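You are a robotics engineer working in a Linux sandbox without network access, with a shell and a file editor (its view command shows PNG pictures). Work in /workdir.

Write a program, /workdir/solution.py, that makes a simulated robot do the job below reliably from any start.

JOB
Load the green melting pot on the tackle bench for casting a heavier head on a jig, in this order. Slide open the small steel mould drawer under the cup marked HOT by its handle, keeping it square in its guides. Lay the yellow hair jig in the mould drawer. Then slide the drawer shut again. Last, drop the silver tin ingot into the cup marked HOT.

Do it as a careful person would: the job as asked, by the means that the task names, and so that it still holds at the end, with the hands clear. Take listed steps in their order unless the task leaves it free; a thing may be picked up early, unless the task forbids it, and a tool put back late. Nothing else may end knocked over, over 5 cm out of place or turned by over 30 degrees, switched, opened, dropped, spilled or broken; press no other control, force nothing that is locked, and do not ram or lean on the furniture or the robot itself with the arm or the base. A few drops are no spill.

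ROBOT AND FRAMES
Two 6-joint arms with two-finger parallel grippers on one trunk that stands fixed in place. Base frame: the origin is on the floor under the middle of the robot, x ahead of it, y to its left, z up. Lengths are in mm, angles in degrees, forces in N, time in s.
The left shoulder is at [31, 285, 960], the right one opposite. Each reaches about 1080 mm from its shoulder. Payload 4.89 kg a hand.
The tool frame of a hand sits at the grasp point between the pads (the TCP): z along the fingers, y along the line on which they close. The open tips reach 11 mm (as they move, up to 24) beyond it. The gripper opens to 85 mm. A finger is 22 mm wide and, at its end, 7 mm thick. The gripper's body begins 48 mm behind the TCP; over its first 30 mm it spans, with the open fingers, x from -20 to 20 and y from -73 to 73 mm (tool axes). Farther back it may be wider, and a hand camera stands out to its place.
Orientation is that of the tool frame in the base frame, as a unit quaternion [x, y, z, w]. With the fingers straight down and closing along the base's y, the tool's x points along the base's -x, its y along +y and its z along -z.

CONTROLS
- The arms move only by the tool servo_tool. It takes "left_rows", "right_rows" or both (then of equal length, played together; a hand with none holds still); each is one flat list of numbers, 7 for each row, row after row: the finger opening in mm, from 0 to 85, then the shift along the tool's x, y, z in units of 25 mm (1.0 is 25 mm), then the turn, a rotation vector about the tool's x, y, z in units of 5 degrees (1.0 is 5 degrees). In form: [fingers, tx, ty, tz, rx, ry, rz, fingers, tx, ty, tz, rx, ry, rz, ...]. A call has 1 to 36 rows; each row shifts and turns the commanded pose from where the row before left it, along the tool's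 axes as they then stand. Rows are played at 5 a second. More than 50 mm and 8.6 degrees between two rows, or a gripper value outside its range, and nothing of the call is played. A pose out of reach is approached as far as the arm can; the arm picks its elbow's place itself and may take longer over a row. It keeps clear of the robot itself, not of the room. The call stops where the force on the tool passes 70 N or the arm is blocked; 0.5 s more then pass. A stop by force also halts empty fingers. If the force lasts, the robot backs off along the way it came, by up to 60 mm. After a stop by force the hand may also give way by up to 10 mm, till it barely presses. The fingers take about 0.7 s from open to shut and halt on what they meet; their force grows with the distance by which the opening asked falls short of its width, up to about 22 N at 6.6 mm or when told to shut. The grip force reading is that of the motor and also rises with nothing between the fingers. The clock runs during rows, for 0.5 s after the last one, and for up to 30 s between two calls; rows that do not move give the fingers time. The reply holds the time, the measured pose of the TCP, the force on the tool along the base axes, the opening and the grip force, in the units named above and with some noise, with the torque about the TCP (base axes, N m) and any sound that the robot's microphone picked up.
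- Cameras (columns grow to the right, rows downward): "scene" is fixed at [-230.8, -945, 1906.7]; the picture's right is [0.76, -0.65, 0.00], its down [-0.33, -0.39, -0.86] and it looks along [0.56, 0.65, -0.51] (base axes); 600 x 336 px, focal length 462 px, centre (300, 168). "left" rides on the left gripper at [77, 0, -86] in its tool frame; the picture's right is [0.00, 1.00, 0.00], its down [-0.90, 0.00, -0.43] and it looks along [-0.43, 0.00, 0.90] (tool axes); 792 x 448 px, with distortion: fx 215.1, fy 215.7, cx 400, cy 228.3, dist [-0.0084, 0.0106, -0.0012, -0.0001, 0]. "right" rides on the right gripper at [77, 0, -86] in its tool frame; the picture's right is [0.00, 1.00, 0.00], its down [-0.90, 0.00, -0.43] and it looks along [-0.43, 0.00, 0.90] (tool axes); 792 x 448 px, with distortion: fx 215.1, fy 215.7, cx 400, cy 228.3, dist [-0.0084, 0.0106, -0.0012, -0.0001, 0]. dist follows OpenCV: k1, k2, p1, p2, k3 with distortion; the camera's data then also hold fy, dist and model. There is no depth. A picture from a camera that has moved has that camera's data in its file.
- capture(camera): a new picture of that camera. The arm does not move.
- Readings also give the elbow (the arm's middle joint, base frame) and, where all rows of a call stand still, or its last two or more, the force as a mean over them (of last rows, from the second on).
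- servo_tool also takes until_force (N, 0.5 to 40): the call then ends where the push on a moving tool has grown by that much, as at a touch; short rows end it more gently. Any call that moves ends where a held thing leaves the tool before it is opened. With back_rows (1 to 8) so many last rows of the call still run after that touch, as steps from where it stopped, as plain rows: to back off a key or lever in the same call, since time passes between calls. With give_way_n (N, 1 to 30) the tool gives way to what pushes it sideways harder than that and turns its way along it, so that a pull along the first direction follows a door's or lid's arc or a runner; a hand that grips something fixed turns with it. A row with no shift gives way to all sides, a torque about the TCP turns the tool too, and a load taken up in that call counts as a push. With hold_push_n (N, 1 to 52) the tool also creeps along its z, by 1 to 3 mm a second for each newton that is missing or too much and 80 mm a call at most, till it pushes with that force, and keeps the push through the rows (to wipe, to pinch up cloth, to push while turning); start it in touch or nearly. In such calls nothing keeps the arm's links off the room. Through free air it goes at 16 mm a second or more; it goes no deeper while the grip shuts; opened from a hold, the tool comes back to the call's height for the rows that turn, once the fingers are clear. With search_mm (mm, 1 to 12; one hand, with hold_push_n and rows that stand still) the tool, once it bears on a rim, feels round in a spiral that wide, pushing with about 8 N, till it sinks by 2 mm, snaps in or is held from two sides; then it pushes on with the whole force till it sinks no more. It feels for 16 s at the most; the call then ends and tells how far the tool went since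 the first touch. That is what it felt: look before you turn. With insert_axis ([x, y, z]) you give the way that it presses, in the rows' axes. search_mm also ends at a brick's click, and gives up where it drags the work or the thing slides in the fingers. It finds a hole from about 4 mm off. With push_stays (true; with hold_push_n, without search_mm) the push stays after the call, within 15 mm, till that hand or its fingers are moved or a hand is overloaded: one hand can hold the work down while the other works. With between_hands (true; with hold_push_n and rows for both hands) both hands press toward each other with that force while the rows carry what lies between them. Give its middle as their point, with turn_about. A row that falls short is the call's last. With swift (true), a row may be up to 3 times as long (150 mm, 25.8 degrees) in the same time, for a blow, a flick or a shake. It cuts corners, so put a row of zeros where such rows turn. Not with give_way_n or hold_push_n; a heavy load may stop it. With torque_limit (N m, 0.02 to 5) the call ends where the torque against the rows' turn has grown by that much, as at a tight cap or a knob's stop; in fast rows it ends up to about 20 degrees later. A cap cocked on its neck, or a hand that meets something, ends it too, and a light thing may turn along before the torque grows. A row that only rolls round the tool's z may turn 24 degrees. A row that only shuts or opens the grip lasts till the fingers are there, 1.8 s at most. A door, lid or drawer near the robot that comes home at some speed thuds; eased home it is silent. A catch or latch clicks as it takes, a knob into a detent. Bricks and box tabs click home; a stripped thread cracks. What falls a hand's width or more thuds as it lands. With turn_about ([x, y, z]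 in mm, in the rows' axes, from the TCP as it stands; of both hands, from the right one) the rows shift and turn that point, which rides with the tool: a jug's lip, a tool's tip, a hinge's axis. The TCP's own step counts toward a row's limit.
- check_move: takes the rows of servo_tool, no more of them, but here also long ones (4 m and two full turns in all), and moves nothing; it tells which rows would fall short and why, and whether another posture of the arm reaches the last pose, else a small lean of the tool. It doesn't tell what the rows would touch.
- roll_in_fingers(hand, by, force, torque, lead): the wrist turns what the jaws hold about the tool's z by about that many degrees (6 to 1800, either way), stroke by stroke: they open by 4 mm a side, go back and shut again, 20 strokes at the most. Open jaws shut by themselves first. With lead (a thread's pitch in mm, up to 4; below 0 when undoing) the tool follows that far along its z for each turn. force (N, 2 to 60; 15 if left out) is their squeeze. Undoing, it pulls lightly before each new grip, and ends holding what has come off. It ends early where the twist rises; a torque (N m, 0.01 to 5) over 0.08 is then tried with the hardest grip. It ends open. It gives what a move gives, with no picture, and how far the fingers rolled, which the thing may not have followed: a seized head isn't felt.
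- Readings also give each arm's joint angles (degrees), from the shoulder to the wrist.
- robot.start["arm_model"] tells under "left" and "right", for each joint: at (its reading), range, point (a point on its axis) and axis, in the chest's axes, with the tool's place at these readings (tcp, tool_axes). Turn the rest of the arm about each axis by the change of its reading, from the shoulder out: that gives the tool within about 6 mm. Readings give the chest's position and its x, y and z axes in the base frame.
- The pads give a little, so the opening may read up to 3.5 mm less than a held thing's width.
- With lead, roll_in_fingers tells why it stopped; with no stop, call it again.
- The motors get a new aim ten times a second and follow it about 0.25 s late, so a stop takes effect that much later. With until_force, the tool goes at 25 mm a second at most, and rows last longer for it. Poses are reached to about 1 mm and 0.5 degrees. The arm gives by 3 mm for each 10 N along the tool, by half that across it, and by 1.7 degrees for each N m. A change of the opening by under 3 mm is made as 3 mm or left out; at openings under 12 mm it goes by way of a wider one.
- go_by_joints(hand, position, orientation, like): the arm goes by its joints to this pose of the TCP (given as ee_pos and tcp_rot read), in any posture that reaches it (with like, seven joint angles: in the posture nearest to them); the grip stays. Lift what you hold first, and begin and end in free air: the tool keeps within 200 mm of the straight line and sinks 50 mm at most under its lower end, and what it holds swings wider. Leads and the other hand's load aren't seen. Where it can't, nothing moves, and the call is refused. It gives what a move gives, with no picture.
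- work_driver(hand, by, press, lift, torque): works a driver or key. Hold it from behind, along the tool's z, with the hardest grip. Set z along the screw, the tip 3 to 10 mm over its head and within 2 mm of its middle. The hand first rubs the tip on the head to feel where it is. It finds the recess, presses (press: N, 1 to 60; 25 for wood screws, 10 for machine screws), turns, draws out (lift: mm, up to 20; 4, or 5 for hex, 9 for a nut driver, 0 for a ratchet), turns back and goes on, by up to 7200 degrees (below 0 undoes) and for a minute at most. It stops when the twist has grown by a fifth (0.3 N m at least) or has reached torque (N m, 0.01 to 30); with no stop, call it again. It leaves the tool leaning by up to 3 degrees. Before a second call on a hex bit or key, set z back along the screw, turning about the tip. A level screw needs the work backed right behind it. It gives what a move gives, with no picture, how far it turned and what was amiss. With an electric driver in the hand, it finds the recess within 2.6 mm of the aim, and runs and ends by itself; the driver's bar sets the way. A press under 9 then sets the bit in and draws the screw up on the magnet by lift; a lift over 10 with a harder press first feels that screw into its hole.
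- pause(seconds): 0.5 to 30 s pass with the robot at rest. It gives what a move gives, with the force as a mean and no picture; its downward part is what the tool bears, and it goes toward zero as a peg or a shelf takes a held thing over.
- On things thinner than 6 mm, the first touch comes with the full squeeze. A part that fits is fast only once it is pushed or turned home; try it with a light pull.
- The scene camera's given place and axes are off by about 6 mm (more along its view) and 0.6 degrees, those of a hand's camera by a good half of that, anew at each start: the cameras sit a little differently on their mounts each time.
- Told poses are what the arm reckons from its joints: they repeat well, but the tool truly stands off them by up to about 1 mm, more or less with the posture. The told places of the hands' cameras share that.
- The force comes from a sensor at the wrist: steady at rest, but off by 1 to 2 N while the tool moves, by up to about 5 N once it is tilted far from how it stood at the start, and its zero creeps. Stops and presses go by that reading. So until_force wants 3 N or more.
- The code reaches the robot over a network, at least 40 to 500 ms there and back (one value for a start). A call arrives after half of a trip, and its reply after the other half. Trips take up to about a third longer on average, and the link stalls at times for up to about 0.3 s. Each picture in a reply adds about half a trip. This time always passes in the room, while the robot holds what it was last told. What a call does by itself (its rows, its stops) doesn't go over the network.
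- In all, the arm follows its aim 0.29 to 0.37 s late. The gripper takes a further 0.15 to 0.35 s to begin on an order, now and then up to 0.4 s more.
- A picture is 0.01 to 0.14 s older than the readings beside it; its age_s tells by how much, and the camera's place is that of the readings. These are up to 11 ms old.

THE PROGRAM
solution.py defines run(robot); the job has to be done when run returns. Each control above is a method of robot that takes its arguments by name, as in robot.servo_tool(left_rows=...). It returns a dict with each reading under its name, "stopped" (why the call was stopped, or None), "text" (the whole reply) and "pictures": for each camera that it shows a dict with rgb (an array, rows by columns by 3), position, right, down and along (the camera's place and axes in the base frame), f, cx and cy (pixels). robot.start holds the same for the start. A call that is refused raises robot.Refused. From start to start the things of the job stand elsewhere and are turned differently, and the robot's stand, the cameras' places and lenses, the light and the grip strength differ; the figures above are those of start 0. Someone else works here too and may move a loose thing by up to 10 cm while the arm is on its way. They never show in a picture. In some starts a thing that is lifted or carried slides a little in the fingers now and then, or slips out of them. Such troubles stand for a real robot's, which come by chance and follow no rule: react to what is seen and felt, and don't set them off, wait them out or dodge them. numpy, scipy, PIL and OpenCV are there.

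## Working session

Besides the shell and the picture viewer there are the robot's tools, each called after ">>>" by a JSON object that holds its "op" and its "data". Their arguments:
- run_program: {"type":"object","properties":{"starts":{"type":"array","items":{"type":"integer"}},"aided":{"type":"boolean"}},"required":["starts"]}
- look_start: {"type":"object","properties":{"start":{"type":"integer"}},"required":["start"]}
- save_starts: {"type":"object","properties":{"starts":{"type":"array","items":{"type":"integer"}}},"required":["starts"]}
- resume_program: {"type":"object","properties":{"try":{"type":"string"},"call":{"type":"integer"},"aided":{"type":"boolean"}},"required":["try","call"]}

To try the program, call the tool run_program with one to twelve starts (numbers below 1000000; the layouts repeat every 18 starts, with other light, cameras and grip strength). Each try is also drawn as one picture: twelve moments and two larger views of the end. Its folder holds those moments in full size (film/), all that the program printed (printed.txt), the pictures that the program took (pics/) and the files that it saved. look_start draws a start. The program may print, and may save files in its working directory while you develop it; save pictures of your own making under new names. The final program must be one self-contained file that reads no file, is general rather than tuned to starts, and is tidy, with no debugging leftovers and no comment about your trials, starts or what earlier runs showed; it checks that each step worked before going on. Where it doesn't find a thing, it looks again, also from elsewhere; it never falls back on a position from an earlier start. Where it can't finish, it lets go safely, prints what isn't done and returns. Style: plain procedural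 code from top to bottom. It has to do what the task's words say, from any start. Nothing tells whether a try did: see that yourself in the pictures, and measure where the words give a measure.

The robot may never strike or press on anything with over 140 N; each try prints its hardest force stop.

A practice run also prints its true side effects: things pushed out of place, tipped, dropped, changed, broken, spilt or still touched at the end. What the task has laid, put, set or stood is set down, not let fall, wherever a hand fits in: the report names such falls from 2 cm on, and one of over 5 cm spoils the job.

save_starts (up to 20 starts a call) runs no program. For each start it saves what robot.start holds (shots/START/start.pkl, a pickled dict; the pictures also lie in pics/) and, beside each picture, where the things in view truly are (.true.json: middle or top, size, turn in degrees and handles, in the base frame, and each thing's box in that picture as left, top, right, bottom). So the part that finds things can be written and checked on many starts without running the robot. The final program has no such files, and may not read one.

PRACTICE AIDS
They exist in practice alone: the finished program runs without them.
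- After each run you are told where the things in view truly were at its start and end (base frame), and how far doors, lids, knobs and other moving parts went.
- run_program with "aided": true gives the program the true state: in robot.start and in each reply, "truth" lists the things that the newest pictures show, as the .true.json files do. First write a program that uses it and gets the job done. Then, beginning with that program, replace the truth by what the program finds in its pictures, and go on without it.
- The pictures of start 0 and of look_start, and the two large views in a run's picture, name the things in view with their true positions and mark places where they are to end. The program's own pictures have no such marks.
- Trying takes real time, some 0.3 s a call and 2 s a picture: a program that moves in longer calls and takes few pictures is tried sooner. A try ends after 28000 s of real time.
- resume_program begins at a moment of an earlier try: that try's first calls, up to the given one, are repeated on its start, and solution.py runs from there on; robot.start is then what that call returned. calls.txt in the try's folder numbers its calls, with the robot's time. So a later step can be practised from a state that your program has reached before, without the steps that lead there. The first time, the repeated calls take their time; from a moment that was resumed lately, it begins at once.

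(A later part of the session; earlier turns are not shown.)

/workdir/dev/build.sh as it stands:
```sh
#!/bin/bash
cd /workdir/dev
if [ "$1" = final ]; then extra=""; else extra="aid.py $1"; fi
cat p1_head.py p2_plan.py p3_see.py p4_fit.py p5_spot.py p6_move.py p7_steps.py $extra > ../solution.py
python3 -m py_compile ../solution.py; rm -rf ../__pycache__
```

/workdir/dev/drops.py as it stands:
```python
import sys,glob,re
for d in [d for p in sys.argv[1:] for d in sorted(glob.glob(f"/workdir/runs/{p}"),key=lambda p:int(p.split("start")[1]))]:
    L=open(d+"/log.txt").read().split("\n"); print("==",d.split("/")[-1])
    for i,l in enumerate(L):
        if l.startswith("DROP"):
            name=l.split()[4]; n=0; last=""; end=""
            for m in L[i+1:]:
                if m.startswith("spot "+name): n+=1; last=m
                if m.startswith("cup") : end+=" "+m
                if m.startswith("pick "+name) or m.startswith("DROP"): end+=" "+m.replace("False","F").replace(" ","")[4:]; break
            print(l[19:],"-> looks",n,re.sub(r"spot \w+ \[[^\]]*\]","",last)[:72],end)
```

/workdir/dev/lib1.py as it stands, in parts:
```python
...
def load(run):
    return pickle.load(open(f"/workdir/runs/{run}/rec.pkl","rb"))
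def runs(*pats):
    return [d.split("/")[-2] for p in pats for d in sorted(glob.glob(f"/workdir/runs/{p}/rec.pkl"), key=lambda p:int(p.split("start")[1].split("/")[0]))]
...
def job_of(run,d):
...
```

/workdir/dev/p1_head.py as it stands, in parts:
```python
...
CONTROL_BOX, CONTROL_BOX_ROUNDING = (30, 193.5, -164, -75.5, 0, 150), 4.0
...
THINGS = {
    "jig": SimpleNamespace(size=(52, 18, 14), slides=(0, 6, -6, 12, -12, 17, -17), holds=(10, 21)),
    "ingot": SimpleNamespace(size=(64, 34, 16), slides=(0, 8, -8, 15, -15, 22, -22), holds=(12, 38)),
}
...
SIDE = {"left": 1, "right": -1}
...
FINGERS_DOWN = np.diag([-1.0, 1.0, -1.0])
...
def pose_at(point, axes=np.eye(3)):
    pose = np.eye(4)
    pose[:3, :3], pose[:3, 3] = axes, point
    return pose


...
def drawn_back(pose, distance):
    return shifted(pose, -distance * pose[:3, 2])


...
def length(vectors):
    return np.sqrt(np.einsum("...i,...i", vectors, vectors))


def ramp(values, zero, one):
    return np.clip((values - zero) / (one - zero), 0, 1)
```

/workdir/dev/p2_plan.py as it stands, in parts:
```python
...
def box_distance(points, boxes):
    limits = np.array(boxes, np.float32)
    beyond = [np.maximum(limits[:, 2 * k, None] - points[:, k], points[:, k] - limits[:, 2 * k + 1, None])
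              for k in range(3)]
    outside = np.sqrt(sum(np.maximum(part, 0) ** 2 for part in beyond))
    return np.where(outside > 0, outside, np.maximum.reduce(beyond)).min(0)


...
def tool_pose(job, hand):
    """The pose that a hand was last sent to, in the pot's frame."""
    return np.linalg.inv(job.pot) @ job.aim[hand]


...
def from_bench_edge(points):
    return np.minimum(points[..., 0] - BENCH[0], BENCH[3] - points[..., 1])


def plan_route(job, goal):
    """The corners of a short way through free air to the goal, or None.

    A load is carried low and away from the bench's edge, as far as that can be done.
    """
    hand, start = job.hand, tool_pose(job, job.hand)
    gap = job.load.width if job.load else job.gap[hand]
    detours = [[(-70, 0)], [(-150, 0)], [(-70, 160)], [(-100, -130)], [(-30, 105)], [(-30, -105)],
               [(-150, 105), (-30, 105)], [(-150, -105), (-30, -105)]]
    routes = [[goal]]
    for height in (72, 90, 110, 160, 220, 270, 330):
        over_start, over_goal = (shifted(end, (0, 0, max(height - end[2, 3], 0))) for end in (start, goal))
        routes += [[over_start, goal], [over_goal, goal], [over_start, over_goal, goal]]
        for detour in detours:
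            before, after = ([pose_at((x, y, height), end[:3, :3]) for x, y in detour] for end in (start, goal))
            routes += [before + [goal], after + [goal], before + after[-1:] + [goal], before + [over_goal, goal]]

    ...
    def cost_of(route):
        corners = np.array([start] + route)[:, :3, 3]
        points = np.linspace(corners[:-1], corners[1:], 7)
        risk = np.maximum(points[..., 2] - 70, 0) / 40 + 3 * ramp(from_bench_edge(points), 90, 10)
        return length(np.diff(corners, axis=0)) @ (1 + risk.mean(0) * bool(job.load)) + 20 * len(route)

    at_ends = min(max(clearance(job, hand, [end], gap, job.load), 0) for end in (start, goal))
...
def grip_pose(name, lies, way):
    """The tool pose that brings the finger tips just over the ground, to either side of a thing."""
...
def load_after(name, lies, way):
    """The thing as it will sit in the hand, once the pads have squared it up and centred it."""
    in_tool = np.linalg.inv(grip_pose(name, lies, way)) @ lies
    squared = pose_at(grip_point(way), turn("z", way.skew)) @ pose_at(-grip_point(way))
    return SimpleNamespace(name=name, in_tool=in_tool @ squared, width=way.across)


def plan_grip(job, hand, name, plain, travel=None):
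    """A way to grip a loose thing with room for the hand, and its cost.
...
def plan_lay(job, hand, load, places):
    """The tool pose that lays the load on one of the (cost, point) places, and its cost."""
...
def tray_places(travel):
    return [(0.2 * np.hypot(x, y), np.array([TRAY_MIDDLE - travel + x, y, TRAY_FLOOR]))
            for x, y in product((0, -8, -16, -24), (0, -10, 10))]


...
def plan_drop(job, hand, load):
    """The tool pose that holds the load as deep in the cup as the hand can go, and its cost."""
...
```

>>> {"op": "run_program", "data": {"starts": [45,51,47,43], "aided": true}}

```text
start 45: the program ran to its end; ended at 165 s after 81 calls; force stops 0; side effects: hair jig was let fall 4 cm into its place; picture: runs/015_start45/film.png
truly, at the start (base frame, mm): sinker mould slide middle [723.0, 50.0, 886.0], slid to 0.0 (shut 0.0, open 109.0); hair jig middle [513.0, 47.0, 867.0], turned 56.0 degrees; tin ingot middle [581.0, -105.0, 868.0], turned 136.0 degrees; melting pot middle [765.0, 5.0, 943.0], turned 90.0 degrees; pour lever middle [691.0, 125.0, 1056.0], turned to -0.0 degrees (shut 0.0, open 22.0); curing box door middle [688.0, -268.0, 955.0], turned to 0.0 degrees (shut 0.0, open 110.0); wooden lure blank middle [457.0, -310.0, 871.0], turned -90.0 degrees; melting pot dial middle [673.0, -70.0, 900.0], turned to -0.0 degrees (shut 0.0, open 200.0)
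truly, at the end (base frame, mm): sinker mould slide middle [614.0, 50.0, 886.0], slid to 108.7 (shut 0.0, open 109.0); hair jig middle [561.0, 31.0, 886.0], turned 0.0 degrees; sinker mould slide inside top [644.0, 50.0, 875.0], turned -90.0 degrees; tin ingot middle [581.0, -105.0, 868.0], turned 136.0 degrees; melting pot middle [765.0, 5.0, 943.0], turned 90.0 degrees; pot of red paint middle [457.0, -460.0, 885.0], turned -90.0 degrees
truly, parts that move: sinker mould slide slides from 0 (shut) to 109 (open) mm: 0 at the start, 0 to 108.8 on the way, 108.7 at the end; pour lever turns from 0 (shut) to 22 (open) degrees: -0 at the start, -0 to -0 on the way, -0 at the end; curing box door turns from 0 (shut) to 110 (open) degrees: 0 at the start, 0 to 0 on the way, 0 at the end; melting pot dial turns from 0 (shut) to 200 (open) degrees: -0 at the start, -0 to -0 on the way, -0 at the end; midges drawer slides from 0 (shut) to 93 (open) mm: 0 at the start, 0 to 0 on the way, 0 at the end; leeches drawer slides from 0 (shut) to 93 (open) mm: 0 at the start, 0 to 0 on the way, 0 at the end; curing start button slides from 0 (shut) to 4 (open) mm: -0 at the start, -0 to -0 on the way, -0 at the end; hone switch turns from 0 (shut) to 48 (open) degrees: -0 at the start, -0 to -0 on the way, -0 at the end
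The jig slipped out of the fingers.
Stopped, as the jig was not found. Not done: lay the jig in the drawer; shut the drawer; drop the ingot into the cup; check that the drawer is still shut; draw the hand back.

start 51: the program ran to its end; ended at 386 s after 184 calls; force stops 0; side effects: ingot on the floor; picture: runs/015_start51/film.png
truly, at the start (base frame, mm): sinker mould slide middle [973.0, 100.0, 886.0], slid to 0.0 (shut 0.0, open 109.0); hair jig middle [716.0, -73.0, 867.0], turned 12.0 degrees; tin ingot middle [724.0, 204.0, 868.0], turned -22.0 degrees; melting pot middle [1016.0, 55.0, 943.0], turned 90.0 degrees
truly, at the end (base frame, mm): sinker mould slide middle [972.0, 100.0, 886.0], slid to 0.1 (shut 0.0, open 109.0); tin ingot middle [278.0, -33.0, 8.0], turned 166.0 degrees; melting pot middle [1016.0, 55.0, 943.0], turned 90.0 degrees
truly, parts that move: sinker mould slide slides from 0 (shut) to 109 (open) mm: 0 at the start, 0 to 108.8 on the way, 0.1 at the end; pour lever turns from 0 (shut) to 22 (open) degrees: -0 at the start, -0 to -0 on the way, -0 at the end; melting pot dial turns from 0 (shut) to 200 (open) degrees: -0 at the start, -0 to -0 on the way, -0 at the end; curing box door turns from 0 (shut) to 110 (open) degrees: 0 at the start, 0 to 0 on the way, 0 at the end; midges drawer slides from 0 (shut) to 93 (open) mm: 0 at the start, 0 to 0 on the way, 0 at the end; leeches drawer slides from 0 (shut) to 93 (open) mm: 0 at the start, 0 to 0 on the way, 0 at the end; pike plugs drawer slides from 0 (shut) to 296 (open) mm: 0 at the start, 0 to 0 on the way, 0 at the end; curing start button slides from 0 (shut) to 4 (open) mm: -0 at the start, -0 to -0 on the way, -0 at the end
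The jig slipped out of the fingers.
The jig slipped out of the fingers.
The ingot slipped out of the fingers.
The ingot slipped out of the fingers.
The ingot slipped out of the fingers.
The ingot slipped out of the fingers.
The ingot slipped out of the fingers.
Stopped, as the ingot was not found. Not done: drop the ingot into the cup; check that the drawer is still shut; draw the hand back.

start 47: the program ran to its end; ended at 348 s after 180 calls; force stops 0; side effects: ingot on the floor; picture: runs/015_start47/film.png
truly, at the start (base frame, mm): sinker mould slide middle [723.0, 100.0, 886.0], slid to 0.0 (shut 0.0, open 109.0); hair jig middle [503.0, -170.0, 867.0], turned -86.0 degrees; tin ingot middle [504.0, -17.0, 868.0], turned -54.0 degrees; melting pot middle [766.0, 55.0, 943.0], turned 90.0 degrees; pour lever middle [691.0, 174.0, 1056.0], turned to -0.0 degrees (shut 0.0, open 22.0)
truly, at the end (base frame, mm): sinker mould slide middle [723.0, 100.0, 886.0], slid to 0.0 (shut 0.0, open 109.0); tin ingot middle [137.0, 328.0, 8.0], turned 108.0 degrees; melting pot middle [766.0, 55.0, 943.0], turned 90.0 degrees
truly, parts that move: sinker mould slide slides from 0 (shut) to 109 (open) mm: 0 at the start, 0 to 108.8 on the way, 0 at the end; pour lever turns from 0 (shut) to 22 (open) degrees: -0 at the start, -0 to -0 on the way, -0 at the end; melting pot dial turns from 0 (shut) to 200 (open) degrees: -0 at the start, -0 to -0 on the way, -0 at the end; curing box door turns from 0 (shut) to 110 (open) degrees: 0 at the start, 0 to 0 on the way, 0 at the end; midges drawer slides from 0 (shut) to 93 (open) mm: 0 at the start, 0 to 0 on the way, 0 at the end; leeches drawer slides from 0 (shut) to 93 (open) mm: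 0 at the start, 0 to 0 on the way, 0 at the end; pike plugs drawer slides from 0 (shut) to 296 (open) mm: 0 at the start, 0 to 0 on the way, 0 at the end; curing start button slides from 0 (shut) to 4 (open) mm: -0 at the start, -0 to -0 on the way, -0 at the end
The jig slipped out of the fingers.
The jig slipped out of the fingers.
The jig slipped out of the fingers.
The jig slipped out of the fingers.
The ingot slipped out of the fingers.
The ingot slipped out of the fingers.
The ingot slipped out of the fingers.
Stopped, as the ingot was not found. Not done: drop the ingot into the cup; check that the drawer is still shut; draw the hand back.

start 43: the program ran to its end; ended at 288 s after 138 calls; force stops 0; side effects: none; picture: runs/015_start43/film.png
truly, at the start (base frame, mm): sinker mould slide middle [673.0, 100.0, 886.0], slid to 0.0 (shut 0.0, open 109.0); hair jig middle [497.0, -121.0, 867.0], turned 177.0 degrees; tin ingot middle [396.0, 247.0, 868.0], turned 135.0 degrees; melting pot middle [716.0, 55.0, 943.0], turned 90.0 degrees; pour lever middle [641.0, 174.0, 1056.0], turned to -0.0 degrees (shut 0.0, open 22.0); curing box door middle [637.0, -218.0, 955.0], turned to 0.0 degrees (shut 0.0, open 110.0); melting pot dial middle [623.0, -20.0, 900.0], turned to -0.0 degrees (shut 0.0, open 200.0)
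truly, at the end (base frame, mm): sinker mould slide middle [673.0, 100.0, 886.0], slid to 0.0 (shut 0.0, open 109.0); melting pot middle [716.0, 55.0, 943.0], turned 90.0 degrees
truly, parts that move: sinker mould slide slides from 0 (shut) to 109 (open) mm: 0 at the start, 0 to 108.8 on the way, 0 at the end; pour lever turns from 0 (shut) to 22 (open) degrees: -0 at the start, -0 to -0 on the way, -0 at the end; curing box door turns from 0 (shut) to 110 (open) degrees: 0 at the start, 0 to 0 on the way, 0 at the end; melting pot dial turns from 0 (shut) to 200 (open) degrees: -0 at the start, -0 to -0 on the way, 0 at the end; midges drawer slides from 0 (shut) to 93 (open) mm: 0 at the start, 0 to 0 on the way, 0 at the end; curing start button slides from 0 (shut) to 4 (open) mm: -0 at the start, -0 to -0 on the way, -0 at the end; leeches drawer slides from 0 (shut) to 93 (open) mm: 0 at the start, 0 to 0 on the way, 0 at the end; pike plugs drawer slides from 0 (shut) to 296 (open) mm: 0 at the start, 0 to 0 on the way, 0 at the end
The jig slipped out of the fingers.
The jig slipped out of the fingers.
The jig slipped out of the fingers.
The jig slipped out of the fingers.
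The ingot slipped out of the fingers.
Done: the jig lies in the shut drawer and the ingot in the cup.
```

```bash
cd /workdir; python3 dev/drops.py '015_*' | cut -c1-150; grep -E "^   t " runs/015_start47/log.txt | grep -B5 -A0 -n "xxxx"; grep -B7 "^DROP left the tool ingot" runs/015_start47/log.txt | tail -8 | cut -c1-140
```

```text
== 015_start43
jig (-30 -79 101 y-180) -> looks 3  (-90 -93 7 y-8) true (-92 -94 10 y-8) tilt 90 [(0.98, '(-90 -93 7 y-8)'  jigTrue(F,20,0,0,0,18,28.0)
jig (-32 -26 82 y178) -> looks 3  (-25 -105 7 y-22) true (-27 -107 8 y-22) tilt 180 [(1.0, '(-25 -105 7 y  jigTrue(F,10,0,0,0,18,36.0)
jig (-23 -0 74 y-180) -> looks 3  (-24 -22 22 y-19) true (-27 -23 23 y-19) tilt 180 [(0.96, '(-24 -22 22   jigTrue(F,0,-6,0,0,18,28.0)
jig (-21 -5 76 y-156) -> looks 4  (-22 -8 22 y10) true (-27 -23 23 y-19) tilt 180 [(1.0, '(-22 -8 22 y10)  jigTrue(F,0,0,0,0,18,36.0)
ingot (95 0 213 y-166) -> looks 0   cup 2192
== 015_start45
jig (-69 -1 110 y-150) -> looks 13  - true (-93 -20 29 y0) tilt 90 [(0.73, '(-91 -3 7 y89)'), (0.71, '(-91  
== 015_start47
jig (-30 -104 90 y-150) -> looks 3  (-54 -136 7 y-130) true (-54 -136 5 y-129) tilt 0 [(1.0, '(-54 -136 7 y  jigTrue(F,0,0,0,180,18,36.0)
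jig (-14 0 73 y-150) -> looks 4  (-26 -12 22 y-122) true (-28 -11 20 y-122) tilt 180 [(0.94, '(-26 -12 2  jigTrue(F,0,-6,0,180,18,28.0)
jig (-17 3 73 y-150) -> looks 4  (-18 -6 22 y-130) true (-28 -11 20 y-122) tilt 180 [(1.0, '(-18 -6 22 y  jigTrue(F,0,0,0,180,18,36.0)
jig (-14 1 73 y-150) -> looks 4  (-13 25 22 y-135) true (-16 23 22 y-135) tilt 90 [(0.87, '(-13 25 22 y-  jigTrue(F,-10,6,0,180,18,36.0)
ingot (42 -52 217 y148) -> looks 3  (-30 -68 8 y5) true (-31 -67 6 y-176) tilt 0 [(1.0, '(-34 -68 8 y5)'),   cup 0 cup 0 ingotTrue(F,10,0,0,0,34,52.0)
ingot (114 0 216 y180) -> looks 13  - true (-518 228 -854 y108) tilt 0 [(0.66, '(154 74 8 y85)'), (0.6, '(1  cup 28 cup 0
== 015_start51
jig (-58 -52 110 y-157) -> looks 3  (-86 -102 7 y32) true (-88 -101 8 y31) tilt 0 [(1.0, '(-86 -102 7 y32)'  jigTrue(F,10,0,0,0,18,36.0)
jig (-23 -5 110 y-150) -> looks 1  MOVED (-20 -35 22 y29) true (-22 -34 23 y28) tilt 0 [(0.94, '(-20 -35 2  leftthetoolingot(-3-3168y178)
ingot (-3 -3 168 y178) -> looks 4  (-75 -2 8 y116) true (-74 -1 18 y-62) tilt 90 [(0.78, '(-75 -2 8 y116)'  cup 0 cup 0 ingotTrue(F,0,0,0,180,34,52.0)
ingot (-26 -2 149 y178) -> looks 4  (-61 78 8 y-46) true (-74 -1 18 y-62) tilt 90 [(1.0, '(-66 81 8 y137)')  cup 0 cup 0 ingotTrue(F,10,0,0,0,34,52.0)
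ingot (61 -5 227 y159) -> looks 4  (-9 91 8 y-34) true (-8 92 9 y-32) tilt 180 [(0.74, '(-9 94 8 y140)'),   cup 0 cup 0 ingotTrue(F,30,0,0,0,34,52.0)
ingot (-18 -3 185 y178) -> looks 4  (-48 4 8 y-3) true (-53 6 9 y-8) tilt 180 [(1.0, '(-52 6 8 y170)'), (1.  cup 0 cup 0 ingotTrue(F,10,0,0,0,34,52.0)
ingot (62 -6 227 y178) -> looks 13  - true (-625 -134 -851 y166) tilt 180 [(0.55, '(28 -175 8 y-11)')]  cup 0 cup 0
   t 266.9 l ['glide', 'draw_back'] [-38.1 -68.7  61.3] err [ 1.3 -0.  -0.1] F [-0.9, -0.4, 0.0] gap 52.4   
   pic 34 left ['glance', 'reach_for', 'try_pick', 'pick_up', 'drop_ingot']
spot ingot [34] (-30 -68 8 y5) true (-31 -67 6 y-176) tilt 0 [(1.0, '(-34 -68 8 y5)'), (1.0, '(-30 -68 8 y-175)'), (1.0, '(-30 -67 8 y6)'), 
pick ingot True (False, 10, 0, 0, 0, 34, 52.0)
   t 270.1 l ['feel_to', 'try_pick'] [-31.9 -68.6  26.9] err [ 1.4 -0.4 -0.1] F [-1.0, -0.5, 0.5] gap 52.4 {'until_force': 5.0}  
   t 272.6 l ['set_fingers', 'try_pick'] [-31.9 -68.7  26.8] err [ 1.4 -0.5 -0.2] F [-1.3, 0.1, 0.8] gap 34.1   
   t 274.2 l ['glide', 'draw_back'] [-40.3 -68.3  71. ] err [ 0.8  0.5 -0.3] F [-1.1, -0.8, -2.1] gap 34.1   
DROP left the tool ingot (114 0 216 y180)
```

```bash
cd /workdir/dev; python3 - <<'E'
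s=open('p2_plan.py').read()
s=s.replace('''def plan_route(job, goal):
    """The corners of a short way through free air to the goal, or None.

    A load is carried low and away from the bench's edge, as far as that can be done.
    """
''','''def fall_risk(job, points):
    """How bad a fall from these points would be: from high up, off the bench, or on to a hard place to get at."""
    awkward = [CONTROL_BOX] + [(-job.travel - 5, 38 - job.travel, -63, 63, 0, 61)] * int(job.travel > 0)
    over_awkward = ramp(box_distance(points * (1, 1, 0), awkward), 30, 0)
    return np.maximum(points[:, 2] - 70, 0) / 40 + 3 * ramp(from_bench_edge(points), 90, 10) + 8 * over_awkward


def plan_route(job, goal):
    """The corners of a short way through free air to the goal, and a safe one for a load; or None."""
''')
s=s.replace('''        points = np.linspace(corners[:-1], corners[1:], 7)
        risk = np.maximum(points[..., 2] - 70, 0) / 40 + 3 * ramp(from_bench_edge(points), 90, 10)
        return length(np.diff(corners, axis=0)) @ (1 + risk.mean(0) * bool(job.load)) + 20 * len(route)
''','''        return sum(20 + length(b - a) * (1 + fall_risk(job, np.linspace(a, b, 9)).mean() if job.load else 1)
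                   for a, b in zip(corners, corners[1:]))
''')
open('p2_plan.py','w').write(s)
E
./build.sh
cat > off15.py <<'E'
exec(open('lib1.py').read())
for r in runs("007_*","008_*","009_*"):
    d=load(r); job=job_of(r,d); hand=d["rec"][-1]["camera"]; job.hand=hand; job.missed=[]; job.gap={hand:0}
    out=r[4:]
    for name in THINGS:
        e=[e for e in d["rec"] if "try_pick" in e["where"] and "move_aside" not in e["where"] and e["where"][-1]==("lay_jig" if name=="jig" else "drop_ingot") and name in e["things"]][-1]
        job.things=dict(e["things"]); job.travel=109.0 if name=="jig" else 0.0; job.load=None
        job.aim={h:pose_at((300,430*SIDE[h],1290),FINGERS_DOWN) for h in SIDE}; job.aim[hand]=e["tool"]
        way=plan_grip(job,hand,name,True)[0]
        if way is None: out+=" noway"; continue
        lies=job.things.pop(name); job.load=load_after(name,lies,way); job.aim[hand]=job.pot@drawn_back(grip_pose(name,lies,way),45)
        t=time.time()
        pose=(plan_lay(job,hand,job.load,tray_places(109)) if name=="jig" else plan_drop(job,hand,job.load))[0]
        if pose is None: out+=" nolay"; continue
        route=plan_route(job,drawn_back(pose,32 if name=="jig" else 60))
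        out+=" | "+" ".join("%.0f,%.0f,%.0f"%tuple(p[:3,3]) for p in [tool_pose(job,hand)]+route)+" %.1fs"%(time.time()-t)
    print(out)
E
python3 off15.py
```

```text
start9 | -169,-105,70 -30,-105,90 -14,-0,73 0.4s | -74,-154,69 -30,-105,220 113,0,214 1.3s
start0 | -71,-150,71 -30,-105,90 -14,0,73 0.3s | -157,-92,70 -70,0,160 89,-12,222 1.2s
start1 | -171,-82,73 -30,-105,90 -14,0,73 0.3s | -69,-135,72 -100,-130,160 100,2,219 1.2s
start2 | -149,-135,72 -30,-105,90 -14,0,73 0.4s | -157,151,71 -70,0,220 113,-0,214 1.3s
start3 | -139,156,75 -150,-105,90 -30,-105,90 -14,0,73 0.5s | -93,-103,74 -100,-130,160 101,6,219 1.2s
start4 | -39,-157,68 -42,0,71 0.4s | -193,142,71 -70,0,220 113,0,214 1.4s
start5 | -55,-106,71 -55,-106,110 -22,-5,74 0.4s | -223,-155,69 -70,0,220 113,0,214 1.3s
start6 | -72,-133,71 -30,-105,90 -14,0,73 0.3s | -141,104,70 -70,0,220 101,-6,219 1.3s
start8 | -196,-66,71 -150,-105,90 -30,-105,90 -14,-0,73 0.4s | -60,-180,70 -30,-105,220 113,0,214 1.2s
start10 | -70,-135,71 -30,-105,110 -14,-0,73 0.4s | -154,47,70 -70,0,220 113,0,214 1.3s
start7 | -108,-220,71 -30,-105,90 -14,0,73 0.3s | -208,149,70 -70,0,220 113,0,214 1.4s
start11 | -152,-271,73 -30,-105,90 -14,-0,73 0.4s | -151,-118,72 -70,0,220 113,-0,214 1.3s
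start12 | -222,-56,72 -150,-105,90 -30,-105,90 -14,0,73 0.4s | -168,83,71 -70,0,220 113,0,214 1.2s
start13 | -182,-118,74 -30,-105,90 -14,-0,73 0.4s | -72,-133,73 -70,0,220 113,-0,214 1.3s
start14 | -189,-44,71 -150,-105,90 -30,-105,90 -14,0,73 0.3s | -111,-129,70 -70,0,220 113,0,214 1.2s
start15 | -189,-117,77 -100,-130,110 -30,-0,110 -30,-0,73 0.4s | -182,102,76 -70,0,110 64,-6,226 1.3s
start16 | -63,-113,74 -30,-105,90 -14,0,73 0.3s | -70,1,73 -70,0,220 101,6,219 1.2s
start17 | -62,99,71 -70,0,270 -22,-5,270 -22,-5,74 1.1s | -185,-67,69 -70,0,160 89,-12,222 1.2s
```

```bash
cd /workdir/dev; python3 - <<'E'
s=open('p2_plan.py').read()
s=s.replace('''[(-30, 105)], [(-30, -105)],
               [(-150, 105), (-30, 105)], [(-150, -105), (-30, -105)]]''','''[(-30, 105)], [(-30, -105)], [(-100, 105)],
               [(-150, 105), (-30, 105)], [(-150, -105), (-30, -105)], [(-100, 105), (-85, 10)]]''')
open('p2_plan.py','w').write(s)
E
./build.sh; python3 off15.py | grep -E "start(3|17) "
```

```text
start3 | -139,156,75 -150,-105,90 -30,-105,90 -14,0,73 0.6s | -93,-103,74 -100,-130,160 101,6,219 1.5s
start17 | -62,99,71 -100,105,160 -22,-5,160 -22,-5,74 0.6s | -185,-67,69 -70,0,160 89,-12,222 1.0s
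```

>>> {"op": "run_program", "data": {"starts": [53,54,56,57,58,59,60,62,64,66,67,69], "aided": true}}

```text
start 53: the program ran to its end; ended at 182 s after 83 calls; force stops 0; side effects: none; picture: runs/016_start53/film.png
truly, at the start (base frame, mm): sinker mould slide middle [873.0, 0.0, 886.0], slid to 0.0 (shut 0.0, open 109.0); hair jig middle [710.0, 62.0, 867.0], turned 56.0 degrees; sinker mould slide inside top [903.0, 0.0, 875.0], turned -90.0 degrees; tin ingot middle [620.0, -67.0, 868.0], turned 70.0 degrees; melting pot middle [916.0, -45.0, 943.0], turned 90.0 degrees; pour lever middle [841.0, 75.0, 1056.0], turned to -0.0 degrees (shut 0.0, open 22.0); wooden lure blank middle [648.0, -270.0, 871.0], turned -90.0 degrees
truly, at the end (base frame, mm): sinker mould slide middle [873.0, 0.0, 886.0], slid to 0.0 (shut 0.0, open 109.0); hair jig middle [890.0, -2.0, 882.0], turned 30.0 degrees; tin ingot middle [920.0, 3.0, 974.0], turned 38.0 degrees; melting pot middle [916.0, -45.0, 943.0], turned 90.0 degrees
truly, parts that move: sinker mould slide slides from 0 (shut) to 109 (open) mm: 0 at the start, 0 to 108.8 on the way, 0 at the end; pour lever turns from 0 (shut) to 22 (open) degrees: -0 at the start, -0 to -0 on the way, -0 at the end; melting pot dial turns from 0 (shut) to 200 (open) degrees: -0 at the start, -0 to -0 on the way, -0 at the end; curing box door turns from 0 (shut) to 110 (open) degrees: 0 at the start, 0 to 0 on the way, 0 at the end; curing start button slides from 0 (shut) to 4 (open) mm: -0 at the start, -0 to -0 on the way, -0 at the end; pike plugs drawer slides from 0 (shut) to 296 (open) mm: 0 at the start, 0 to 0 on the way, 0 at the end; bass plugs drawer slides from 0 (shut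) to 296 (open) mm: 0 at the start, 0 to 0 on the way, 0 at the end; midges drawer slides from 0 (shut) to 93 (open) mm: 0 at the start, 0 to 0 on the way, 0 at the end
Done: the jig lies in the shut drawer and the ingot in the cup.

start 54: the program ran to its end; ended at 179 s after 85 calls; force stops 0; side effects: none; picture: runs/016_start54/film.png
truly, at the start (base frame, mm): sinker mould slide middle [873.0, 0.0, 886.0], slid to 0.0 (shut 0.0, open 109.0); hair jig middle [677.0, 49.0, 867.0], turned -35.0 degrees; tin ingot middle [648.0, -92.0, 868.0], turned -115.0 degrees; melting pot middle [916.0, -45.0, 943.0], turned 90.0 degrees; wooden lure blank middle [648.0, -250.0, 871.0], turned -90.0 degrees
truly, at the end (base frame, mm): sinker mould slide middle [873.0, 0.0, 886.0], slid to 0.0 (shut 0.0, open 109.0); hair jig middle [897.0, -2.0, 882.0], turned 30.0 degrees; tin ingot middle [919.0, 5.0, 974.0], turned -141.0 degrees; melting pot middle [916.0, -45.0, 943.0], turned 90.0 degrees
truly, parts that move: sinker mould slide slides from 0 (shut) to 109 (open) mm: 0 at the start, 0 to 108.8 on the way, 0 at the end; pour lever turns from 0 (shut) to 22 (open) degrees: -0 at the start, -0 to -0 on the way, -0 at the end; melting pot dial turns from 0 (shut) to 200 (open) degrees: 0 at the start, 0 to 0 on the way, 0 at the end; curing box door turns from 0 (shut) to 110 (open) degrees: 0 at the start, 0 to 0 on the way, 0 at the end; curing start button slides from 0 (shut) to 4 (open) mm: -0 at the start, -0 to -0 on the way, -0 at the end; midges drawer slides from 0 (shut) to 93 (open) mm: 0 at the start, 0 to 0 on the way, 0 at the end; pike plugs drawer slides from 0 (shut) to 296 (open) mm: 0 at the start, 0 to 0 on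 the way, 0 at the end; bass plugs drawer slides from 0 (shut) to 296 (open) mm: 0 at the start, 0 to 0 on the way, 0 at the end
Done: the jig lies in the shut drawer and the ingot in the cup.

start 56: the program ran to its end; ended at 238 s after 114 calls; force stops 0; side effects: none; picture: runs/016_start56/film.png
truly, at the start (base frame, mm): sinker mould slide middle [623.0, 100.0, 886.0], slid to 0.0 (shut 0.0, open 109.0); hair jig middle [402.0, 64.0, 867.0], turned 72.0 degrees; tin ingot middle [396.0, 250.0, 868.0], turned 130.0 degrees; melting pot middle [666.0, 55.0, 943.0], turned 90.0 degrees; pour lever middle [591.0, 174.0, 1056.0], turned to -0.0 degrees (shut 0.0, open 22.0); curing box door middle [587.0, -218.0, 955.0], turned to 0.0 degrees (shut 0.0, open 110.0); wooden lure blank middle [398.0, -200.0, 871.0], turned -90.0 degrees; melting pot dial middle [573.0, -20.0, 900.0], turned to -0.0 degrees (shut 0.0, open 200.0)
truly, at the end (base frame, mm): sinker mould slide middle [623.0, 100.0, 886.0], slid to 0.0 (shut 0.0, open 109.0); tin ingot middle [665.0, 99.0, 974.0], turned -16.0 degrees; melting pot middle [666.0, 55.0, 943.0], turned 90.0 degrees; pot of red paint middle [398.0, -350.0, 885.0], turned -90.0 degrees
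truly, parts that move: sinker mould slide slides from 0 (shut) to 109 (open) mm: 0 at the start, 0 to 108.8 on the way, 0 at the end; pour lever turns from 0 (shut) to 22 (open) degrees: -0 at the start, -0 to -0 on the way, -0 at the end; curing box door turns from 0 (shut) to 110 (open) degrees: 0 at the start, 0 to 0 on the way, 0 at the end; melting pot dial turns from 0 (shut) to 200 (open) degrees: -0 at the start, -0 to -0 on the way, -0 at the end; midges drawer slides from 0 (shut) to 93 (open) mm: 0 at the start, 0 to 0 on the way, 0 at the end; leeches drawer slides from 0 (shut) to 93 (open) mm: 0 at the start, 0 to 0 on the way, 0 at the end; pike plugs drawer slides from 0 (shut) to 296 (open) mm: 0 at the start, 0 to 0 on the way, 0 at the end; curing start button slides from 0 (shut) to 4 (open) mm: -0 at the start, -0 to -0 on the way, -0 at the end
The jig slipped out of the fingers.
The ingot slipped out of the fingers.
Done: the jig lies in the shut drawer and the ingot in the cup.

start 57: the program ran to its end; ended at 197 s after 88 calls; force stops 0; side effects: none; picture: runs/016_start57/film.png
truly, at the start (base frame, mm): sinker mould slide middle [823.0, 50.0, 886.0], slid to 0.0 (shut 0.0, open 109.0); hair jig middle [615.0, 206.0, 867.0], turned 39.0 degrees; tin ingot middle [661.0, -53.0, 868.0], turned -149.0 degrees; melting pot middle [866.0, 5.0, 943.0], turned 90.0 degrees; wooden lure blank middle [598.0, -241.0, 871.0], turned -90.0 degrees; pour lever middle [791.0, 124.0, 1056.0], turned to -0.0 degrees (shut 0.0, open 22.0); melting pot dial middle [773.0, -70.0, 900.0], turned to -0.0 degrees (shut 0.0, open 200.0); curing box door middle [787.0, -268.0, 955.0], turned to 0.0 degrees (shut 0.0, open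 110.0)
truly, at the end (base frame, mm): sinker mould slide middle [823.0, 50.0, 886.0], slid to 0.0 (shut 0.0, open 109.0); tin ingot middle [871.0, 52.0, 974.0], turned 176.0 degrees; melting pot middle [866.0, 5.0, 943.0], turned 90.0 degrees
truly, parts that move: sinker mould slide slides from 0 (shut) to 109 (open) mm: 0 at the start, 0 to 108.8 on the way, 0 at the end; pour lever turns from 0 (shut) to 22 (open) degrees: -0 at the start, -0 to -0 on the way, -0 at the end; melting pot dial turns from 0 (shut) to 200 (open) degrees: -0 at the start, -0 to -0 on the way, -0 at the end; curing box door turns from 0 (shut) to 110 (open) degrees: 0 at the start, 0 to 0 on the way, 0 at the end; curing start button slides from 0 (shut) to 4 (open) mm: -0 at the start, -0 to -0 on the way, -0 at the end; midges drawer slides from 0 (shut) to 93 (open) mm: 0 at the start, 0 to 0 on the way, 0 at the end; leeches drawer slides from 0 (shut) to 93 (open) mm: 0 at the start, 0 to 0 on the way, 0 at the end; pike plugs drawer slides from 0 (shut) to 296 (open) mm: 0 at the start, 0 to 0 on the way, 0 at the end
The ingot slipped out of the fingers.
Done: the jig lies in the shut drawer and the ingot in the cup.

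start 58: the program ran to its end; ended at 233 s after 117 calls; force stops 0; side effects: none; picture: runs/016_start58/film.png
truly, at the start (base frame, mm): sinker mould slide middle [573.0, 0.0, 886.0], slid to 0.0 (shut 0.0, open 109.0); hair jig middle [473.0, -122.0, 867.0], turned -104.0 degrees; tin ingot middle [311.0, 143.0, 868.0], turned -7.0 degrees; melting pot middle [616.0, -45.0, 943.0], turned 90.0 degrees; pour lever middle [541.0, 75.0, 1056.0], turned to -0.0 degrees (shut 0.0, open 22.0); corn meal box middle [738.0, 314.0, 1105.0], turned -85.0 degrees; canning jar middle [735.0, 385.0, 1361.0], turned -95.0 degrees; curing box door middle [538.0, -318.0, 955.0], turned to 0.0 degrees (shut 0.0, open 110.0); lid middle [735.0, 385.0, 1419.0], turned -95.0 degrees; rolled oats box middle [733.0, 470.0, 1115.0], turned -102.0 degrees; corn meal box middle [850.0, 317.0, 1105.0], turned -104.0 degrees; melting pot dial middle [523.0, -120.0, 900.0], turned to -0.0 degrees (shut 0.0, open 200.0); midges drawer middle [853.0, 27.0, 1361.0], slid to 0.0 (shut 0.0, open 93.0); wooden lure blank middle [318.0, -360.0, 871.0], turned -90.0 degrees; rolled oats box middle [849.0, 468.0, 1115.0], turned -77.0 degrees; curing start button middle [532.0, -445.0, 910.0], slid to -0.0 (shut 0.0, open 4.0)
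truly, at the end (base frame, mm): sinker mould slide middle [573.0, 0.0, 886.0], slid to 0.0 (shut 0.0, open 109.0); tin ingot middle [617.0, 0.0, 974.0], turned -17.0 degrees; melting pot middle [616.0, -45.0, 943.0], turned 90.0 degrees; pot of red paint middle [318.0, -510.0, 885.0], turned -90.0 degrees; wooden lure blank middle [318.0, -360.0, 871.0], turned -90.0 degrees; curing box door middle [538.0, -318.0, 955.0], turned to 0.0 degrees (shut 0.0, open 110.0); canning jar middle [735.0, 385.0, 1361.0], turned -95.0 degrees; curing start button middle [532.0, -445.0, 910.0], slid to -0.0 (shut 0.0, open 4.0)
truly, parts that move: sinker mould slide slides from 0 (shut) to 109 (open) mm: 0 at the start, 0 to 108.8 on the way, 0 at the end; pour lever turns from 0 (shut) to 22 (open) degrees: -0 at the start, -0 to -0 on the way, -0 at the end; curing box door turns from 0 (shut) to 110 (open) degrees: 0 at the start, 0 to 0 on the way, 0 at the end; melting pot dial turns from 0 (shut) to 200 (open) degrees: -0 at the start, -0 to -0 on the way, -0 at the end; midges drawer slides from 0 (shut) to 93 (open) mm: 0 at the start, 0 to 0 on the way, 0 at the end; curing start button slides from 0 (shut) to 4 (open) mm: -0 at the start, -0 to -0 on the way, -0 at the end; leeches drawer slides from 0 (shut) to 93 (open) mm: 0 at the start, 0 to 0 on the way, 0 at the end; pike plugs drawer slides from 0 (shut) to 296 (open) mm: 0 at the start, 0 to 0 on the way, 0 at the end
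The jig slipped out of the fingers.
The ingot slipped out of the fingers.
Done: the jig lies in the shut drawer and the ingot in the cup.

start 59: the program ran to its end; ended at 162 s after 77 calls; force stops 0; side effects: none; picture: runs/016_start59/film.png
truly, at the start (base frame, mm): sinker mould slide middle [773.0, 100.0, 886.0], slid to 0.0 (shut 0.0, open 109.0); hair jig middle [693.0, -82.0, 867.0], turned 146.0 degrees; tin ingot middle [482.0, -60.0, 868.0], turned 12.0 degrees; melting pot middle [815.0, 55.0, 943.0], turned 90.0 degrees; pour lever middle [741.0, 175.0, 1056.0], turned to -0.0 degrees (shut 0.0, open 22.0); curing box door middle [738.0, -218.0, 955.0], turned to 0.0 degrees (shut 0.0, open 110.0); wooden lure blank middle [681.0, -260.0, 871.0], turned -90.0 degrees; melting pot dial middle [723.0, -20.0, 900.0], turned to -0.0 degrees (shut 0.0, open 200.0)
truly, at the end (base frame, mm): sinker mould slide middle [773.0, 100.0, 886.0], slid to 0.0 (shut 0.0, open 109.0); tin ingot middle [818.0, 97.0, 974.0], turned 0.0 degrees; melting pot middle [815.0, 55.0, 943.0], turned 90.0 degrees
truly, parts that move: sinker mould slide slides from 0 (shut) to 109 (open) mm: 0 at the start, 0 to 108.8 on the way, 0 at the end; pour lever turns from 0 (shut) to 22 (open) degrees: -0 at the start, -0 to -0 on the way, -0 at the end; curing box door turns from 0 (shut) to 110 (open) degrees: 0 at the start, 0 to 0 on the way, 0 at the end; melting pot dial turns from 0 (shut) to 200 (open) degrees: -0 at the start, -0 to -0 on the way, -0 at the end; midges drawer slides from 0 (shut) to 93 (open) mm: 0 at the start, 0 to 0 on the way, 0 at the end; leeches drawer slides from 0 (shut) to 93 (open) mm: 0 at the start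, 0 to 0 on the way, 0 at the end; pike plugs drawer slides from 0 (shut) to 296 (open) mm: 0 at the start, 0 to 0 on the way, 0 at the end; curing start button slides from 0 (shut) to 4 (open) mm: -0 at the start, -0 to -0 on the way, -0 at the end
Done: the jig lies in the shut drawer and the ingot in the cup.

start 60: the program ran to its end; ended at 203 s after 93 calls; force stops 0; side effects: none; picture: runs/016_start60/film.png
truly, at the start (base frame, mm): sinker mould slide middle [823.0, -50.0, 886.0], slid to 0.0 (shut 0.0, open 109.0); hair jig middle [691.0, -132.0, 867.0], turned 15.0 degrees; tin ingot middle [615.0, 53.0, 868.0], turned -138.0 degrees; melting pot middle [866.0, -95.0, 943.0], turned 90.0 degrees
truly, at the end (base frame, mm): sinker mould slide middle [823.0, -50.0, 886.0], slid to 0.0 (shut 0.0, open 109.0); hair jig middle [847.0, -51.0, 882.0], turned 30.0 degrees; tin ingot middle [857.0, -38.0, 974.0], turned -123.0 degrees; melting pot middle [866.0, -95.0, 943.0], turned 90.0 degrees
truly, parts that move: sinker mould slide slides from 0 (shut) to 109 (open) mm: 0 at the start, 0 to 108.8 on the way, 0 at the end; pour lever turns from 0 (shut) to 22 (open) degrees: -0 at the start, -0 to -0 on the way, -0 at the end; melting pot dial turns from 0 (shut) to 200 (open) degrees: -0 at the start, -0 to -0 on the way, -0 at the end; curing box door turns from 0 (shut) to 110 (open) degrees: 0 at the start, 0 to 0 on the way, 0 at the end; midges drawer slides from 0 (shut) to 93 (open) mm: 0 at the start, 0 to 0 on the way, 0 at the end; curing start button slides from 0 (shut) to 4 (open) mm: -0 at the start, -0 to -0 on the way, -0 at the end; pike plugs drawer slides from 0 (shut) to 296 (open) mm: 0 at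 the start, 0 to 0 on the way, 0 at the end; bass plugs drawer slides from 0 (shut) to 296 (open) mm: 0 at the start, 0 to 0 on the way, 0 at the end
Done: the jig lies in the shut drawer and the ingot in the cup.

start 62: the program ran to its end; ended at 149 s after 69 calls; force stops 0; side effects: none; picture: runs/016_start62/film.png
truly, at the start (base frame, mm): sinker mould slide middle [673.0, 100.0, 886.0], slid to 0.0 (shut 0.0, open 109.0); hair jig middle [410.0, 33.0, 867.0], turned -160.0 degrees; tin ingot middle [546.0, -81.0, 868.0], turned -30.0 degrees; melting pot middle [716.0, 55.0, 943.0], turned 90.0 degrees; pour lever middle [641.0, 174.0, 1056.0], turned to -0.0 degrees (shut 0.0, open 22.0); curing box door middle [637.0, -218.0, 955.0], turned to 0.0 degrees (shut 0.0, open 110.0); wooden lure blank middle [491.0, -260.0, 871.0], turned -90.0 degrees; melting pot dial middle [623.0, -20.0, 900.0], turned to -0.0 degrees (shut 0.0, open 200.0)
truly, at the end (base frame, mm): sinker mould slide middle [673.0, 100.0, 886.0], slid to 0.0 (shut 0.0, open 109.0); tin ingot middle [713.0, 101.0, 974.0], turned -21.0 degrees; melting pot middle [716.0, 55.0, 943.0], turned 90.0 degrees
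truly, parts that move: sinker mould slide slides from 0 (shut) to 109 (open) mm: 0 at the start, 0 to 108.8 on the way, 0 at the end; pour lever turns from 0 (shut) to 22 (open) degrees: -0 at the start, -0 to -0 on the way, -0 at the end; curing box door turns from 0 (shut) to 110 (open) degrees: 0 at the start, 0 to 0 on the way, 0 at the end; melting pot dial turns from 0 (shut) to 200 (open) degrees: -0 at the start, -0 to -0 on the way, -0 at the end; leeches drawer slides from 0 (shut) to 93 (open) mm: 0 at the start, 0 to 0 on the way, 0 at the end; pike plugs drawer slides from 0 (shut) to 296 (open) mm: 0 at the start, 0 to 0 on the way, 0 at the end; curing start button slides from 0 (shut) to 4 (open) mm: -0 at the start, -0 to -0 on the way, -0 at the end; bass plugs drawer slides from 0 (shut) to 296 (open) mm: 0 at the start, 0 to 0 on the way, 0 at the end
Done: the jig lies in the shut drawer and the ingot in the cup.

start 64: the program ran to its end; ended at 191 s after 87 calls; force stops 0; side effects: none; picture: runs/016_start64/film.png
truly, at the start (base frame, mm): sinker mould slide middle [673.0, 100.0, 886.0], slid to 0.0 (shut 0.0, open 109.0); hair jig middle [606.0, 180.0, 867.0], turned -38.0 degrees; tin ingot middle [378.0, 213.0, 868.0], turned 8.0 degrees; melting pot middle [715.0, 55.0, 943.0], turned 90.0 degrees; pour lever middle [641.0, 175.0, 1056.0], turned to -0.0 degrees (shut 0.0, open 22.0); melting pot dial middle [623.0, -20.0, 900.0], turned to -0.0 degrees (shut 0.0, open 200.0); curing box door middle [638.0, -218.0, 955.0], turned to 0.0 degrees (shut 0.0, open 110.0); corn meal box middle [838.0, 414.0, 1105.0], turned -85.0 degrees; wooden lure blank middle [495.0, -260.0, 871.0], turned -90.0 degrees
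truly, at the end (base frame, mm): sinker mould slide middle [673.0, 100.0, 886.0], slid to 0.0 (shut 0.0, open 109.0); tin ingot middle [718.0, 99.0, 974.0], turned 1.0 degrees; melting pot middle [715.0, 55.0, 943.0], turned 90.0 degrees
truly, parts that move: sinker mould slide slides from 0 (shut) to 109 (open) mm: 0 at the start, 0 to 108.8 on the way, 0 at the end; pour lever turns from 0 (shut) to 22 (open) degrees: -0 at the start, -0 to -0 on the way, -0 at the end; melting pot dial turns from 0 (shut) to 200 (open) degrees: -0 at the start, -0 to -0 on the way, -0 at the end; curing box door turns from 0 (shut) to 110 (open) degrees: 0 at the start, 0 to 0 on the way, 0 at the end; pike plugs drawer slides from 0 (shut) to 296 (open) mm: 0 at the start, 0 to 0 on the way, 0 at the end; curing start button slides from 0 (shut) to 4 (open) mm: -0 at the start, -0 to -0 on the way, -0 at the end; bass plugs drawer slides from 0 (shut) to 296 (open) mm: 0 at the start, 0 to 0 on the way, 0 at the end; ice spoons drawer slides from 0 (shut) to 296 (open) mm: 0 at the start, 0 to 0 on the way, 0 at the end
Done: the jig lies in the shut drawer and the ingot in the cup.

start 66: the program ran to its end; ended at 163 s after 82 calls; force stops 0; side effects: none; picture: runs/016_start66/film.png
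truly, at the start (base frame, mm): sinker mould slide middle [573.0, 0.0, 886.0], slid to 0.0 (shut 0.0, open 109.0); hair jig middle [270.0, -105.0, 867.0], turned -125.0 degrees; tin ingot middle [338.0, 84.0, 868.0], turned -156.0 degrees; melting pot middle [616.0, -45.0, 943.0], turned 90.0 degrees; pour lever middle [541.0, 75.0, 1056.0], turned to -0.0 degrees (shut 0.0, open 22.0); corn meal box middle [738.0, 314.0, 1105.0], turned -85.0 degrees; curing box door middle [538.0, -318.0, 955.0], turned to 0.0 degrees (shut 0.0, open 110.0); rolled oats box middle [733.0, 470.0, 1115.0], turned -102.0 degrees; corn meal box middle [850.0, 317.0, 1105.0], turned -104.0 degrees; melting pot dial middle [523.0, -120.0, 900.0], turned to -0.0 degrees (shut 0.0, open 200.0); leeches drawer middle [853.0, 133.0, 1361.0], slid to 0.0 (shut 0.0, open 93.0); midges drawer middle [853.0, 27.0, 1361.0], slid to 0.0 (shut 0.0, open 93.0); rolled oats box middle [849.0, 468.0, 1115.0], turned -77.0 degrees; curing start button middle [532.0, -445.0, 910.0], slid to -0.0 (shut 0.0, open 4.0); wooden lure blank middle [348.0, -409.0, 871.0], turned -90.0 degrees
truly, at the end (base frame, mm): sinker mould slide middle [573.0, 0.0, 886.0], slid to 0.0 (shut 0.0, open 109.0); tin ingot middle [619.0, 0.0, 974.0], turned -176.0 degrees; melting pot middle [616.0, -45.0, 943.0], turned 90.0 degrees; wooden lure blank middle [348.0, -409.0, 871.0], turned -90.0 degrees; curing box door middle [538.0, -318.0, 955.0], turned to 0.0 degrees (shut 0.0, open 110.0); pot of red paint middle [348.0, -559.0, 885.0], turned -90.0 degrees; canning jar middle [735.0, 385.0, 1361.0], turned -95.0 degrees; canning jar middle [736.0, 480.0, 1361.0], turned -84.0 degrees; curing start button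 middle [532.0, -445.0, 910.0], slid to -0.0 (shut 0.0, open 4.0)
truly, parts that move: sinker mould slide slides from 0 (shut) to 109 (open) mm: 0 at the start, 0 to 108.8 on the way, 0 at the end; pour lever turns from 0 (shut) to 22 (open) degrees: -0 at the start, -0 to -0 on the way, -0 at the end; curing box door turns from 0 (shut) to 110 (open) degrees: 0 at the start, 0 to 0 on the way, 0 at the end; melting pot dial turns from 0 (shut) to 200 (open) degrees: -0 at the start, -0 to -0 on the way, -0 at the end; leeches drawer slides from 0 (shut) to 93 (open) mm: 0 at the start, 0 to 0 on the way, 0 at the end; midges drawer slides from 0 (shut) to 93 (open) mm: 0 at the start, 0 to 0 on the way, 0 at the end; curing start button slides from 0 (shut) to 4 (open) mm: -0 at the start, -0 to -0 on the way, -0 at the end; pike plugs drawer slides from 0 (shut) to 296 (open) mm: 0 at the start, 0 to 0 on the way, 0 at the end
The ingot slipped out of the fingers.
Done: the jig lies in the shut drawer and the ingot in the cup.

start 67: the program ran to its end; ended at 185 s after 93 calls; force stops 0; side effects: none; picture: runs/016_start67/film.png
truly, at the start (base frame, mm): sinker mould slide middle [673.0, 100.0, 886.0], slid to 0.0 (shut 0.0, open 109.0); hair jig middle [423.0, -19.0, 867.0], turned 65.0 degrees; tin ingot middle [599.0, 153.0, 868.0], turned 127.0 degrees; melting pot middle [716.0, 55.0, 943.0], turned 90.0 degrees; pour lever middle [641.0, 174.0, 1056.0], turned to -0.0 degrees (shut 0.0, open 22.0); curing box door middle [637.0, -218.0, 955.0], turned to 0.0 degrees (shut 0.0, open 110.0)
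truly, at the end (base frame, mm): sinker mould slide middle [673.0, 100.0, 886.0], slid to 0.0 (shut 0.0, open 109.0); melting pot middle [716.0, 55.0, 943.0], turned 90.0 degrees; pot of red paint middle [448.0, -455.0, 885.0], turned -90.0 degrees
truly, parts that move: sinker mould slide slides from 0 (shut) to 109 (open) mm: 0 at the start, 0 to 108.8 on the way, 0 at the end; pour lever turns from 0 (shut) to 22 (open) degrees: -0 at the start, -0 to -0 on the way, -0 at the end; curing box door turns from 0 (shut) to 110 (open) degrees: 0 at the start, 0 to 0 on the way, 0 at the end; melting pot dial turns from 0 (shut) to 200 (open) degrees: 0 at the start, 0 to 0 on the way, 0 at the end; midges drawer slides from 0 (shut) to 93 (open) mm: 0 at the start, 0 to 0 on the way, 0 at the end; leeches drawer slides from 0 (shut) to 93 (open) mm: 0 at the start, 0 to 0 on the way, 0 at the end; pike plugs drawer slides from 0 (shut) to 296 (open) mm: 0 at the start, 0 to 0 on the way, 0 at the end; curing start button slides from 0 (shut) to 4 (open) mm: -0 at the start, -0 to -0 on the way, -0 at the end
Done: the jig lies in the shut drawer and the ingot in the cup.

start 69: the program ran to its end; ended at 153 s after 71 calls; force stops 0; side effects: none; picture: runs/016_start69/film.png
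truly, at the start (base frame, mm): sinker mould slide middle [973.0, 100.0, 886.0], slid to 0.0 (shut 0.0, open 109.0); hair jig middle [716.0, -73.0, 867.0], turned 12.0 degrees; tin ingot middle [724.0, 204.0, 868.0], turned -22.0 degrees; melting pot middle [1015.0, 55.0, 943.0], turned 90.0 degrees
truly, at the end (base frame, mm): sinker mould slide middle [973.0, 100.0, 886.0], slid to 0.0 (shut 0.0, open 109.0); melting pot middle [1015.0, 55.0, 943.0], turned 90.0 degrees
truly, parts that move: sinker mould slide slides from 0 (shut) to 109 (open) mm: 0 at the start, 0 to 108.8 on the way, 0 at the end; pour lever turns from 0 (shut) to 22 (open) degrees: -0 at the start, -0 to -0 on the way, -0 at the end; melting pot dial turns from 0 (shut) to 200 (open) degrees: -0 at the start, -0 to -0 on the way, -0 at the end; curing box door turns from 0 (shut) to 110 (open) degrees: 0 at the start, 0 to 0 on the way, 0 at the end; midges drawer slides from 0 (shut) to 93 (open) mm: 0 at the start, 0 to 0 on the way, 0 at the end; leeches drawer slides from 0 (shut) to 93 (open) mm: 0 at the start, 0 to 0 on the way, 0 at the end; pike plugs drawer slides from 0 (shut) to 296 (open) mm: 0 at the start, 0 to 0 on the way, 0 at the end; curing start button slides from 0 (shut) to 4 (open) mm: -0 at the start, -0 to -0 on the way, -0 at the end
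Done: the jig lies in the shut drawer and the ingot in the cup.
```

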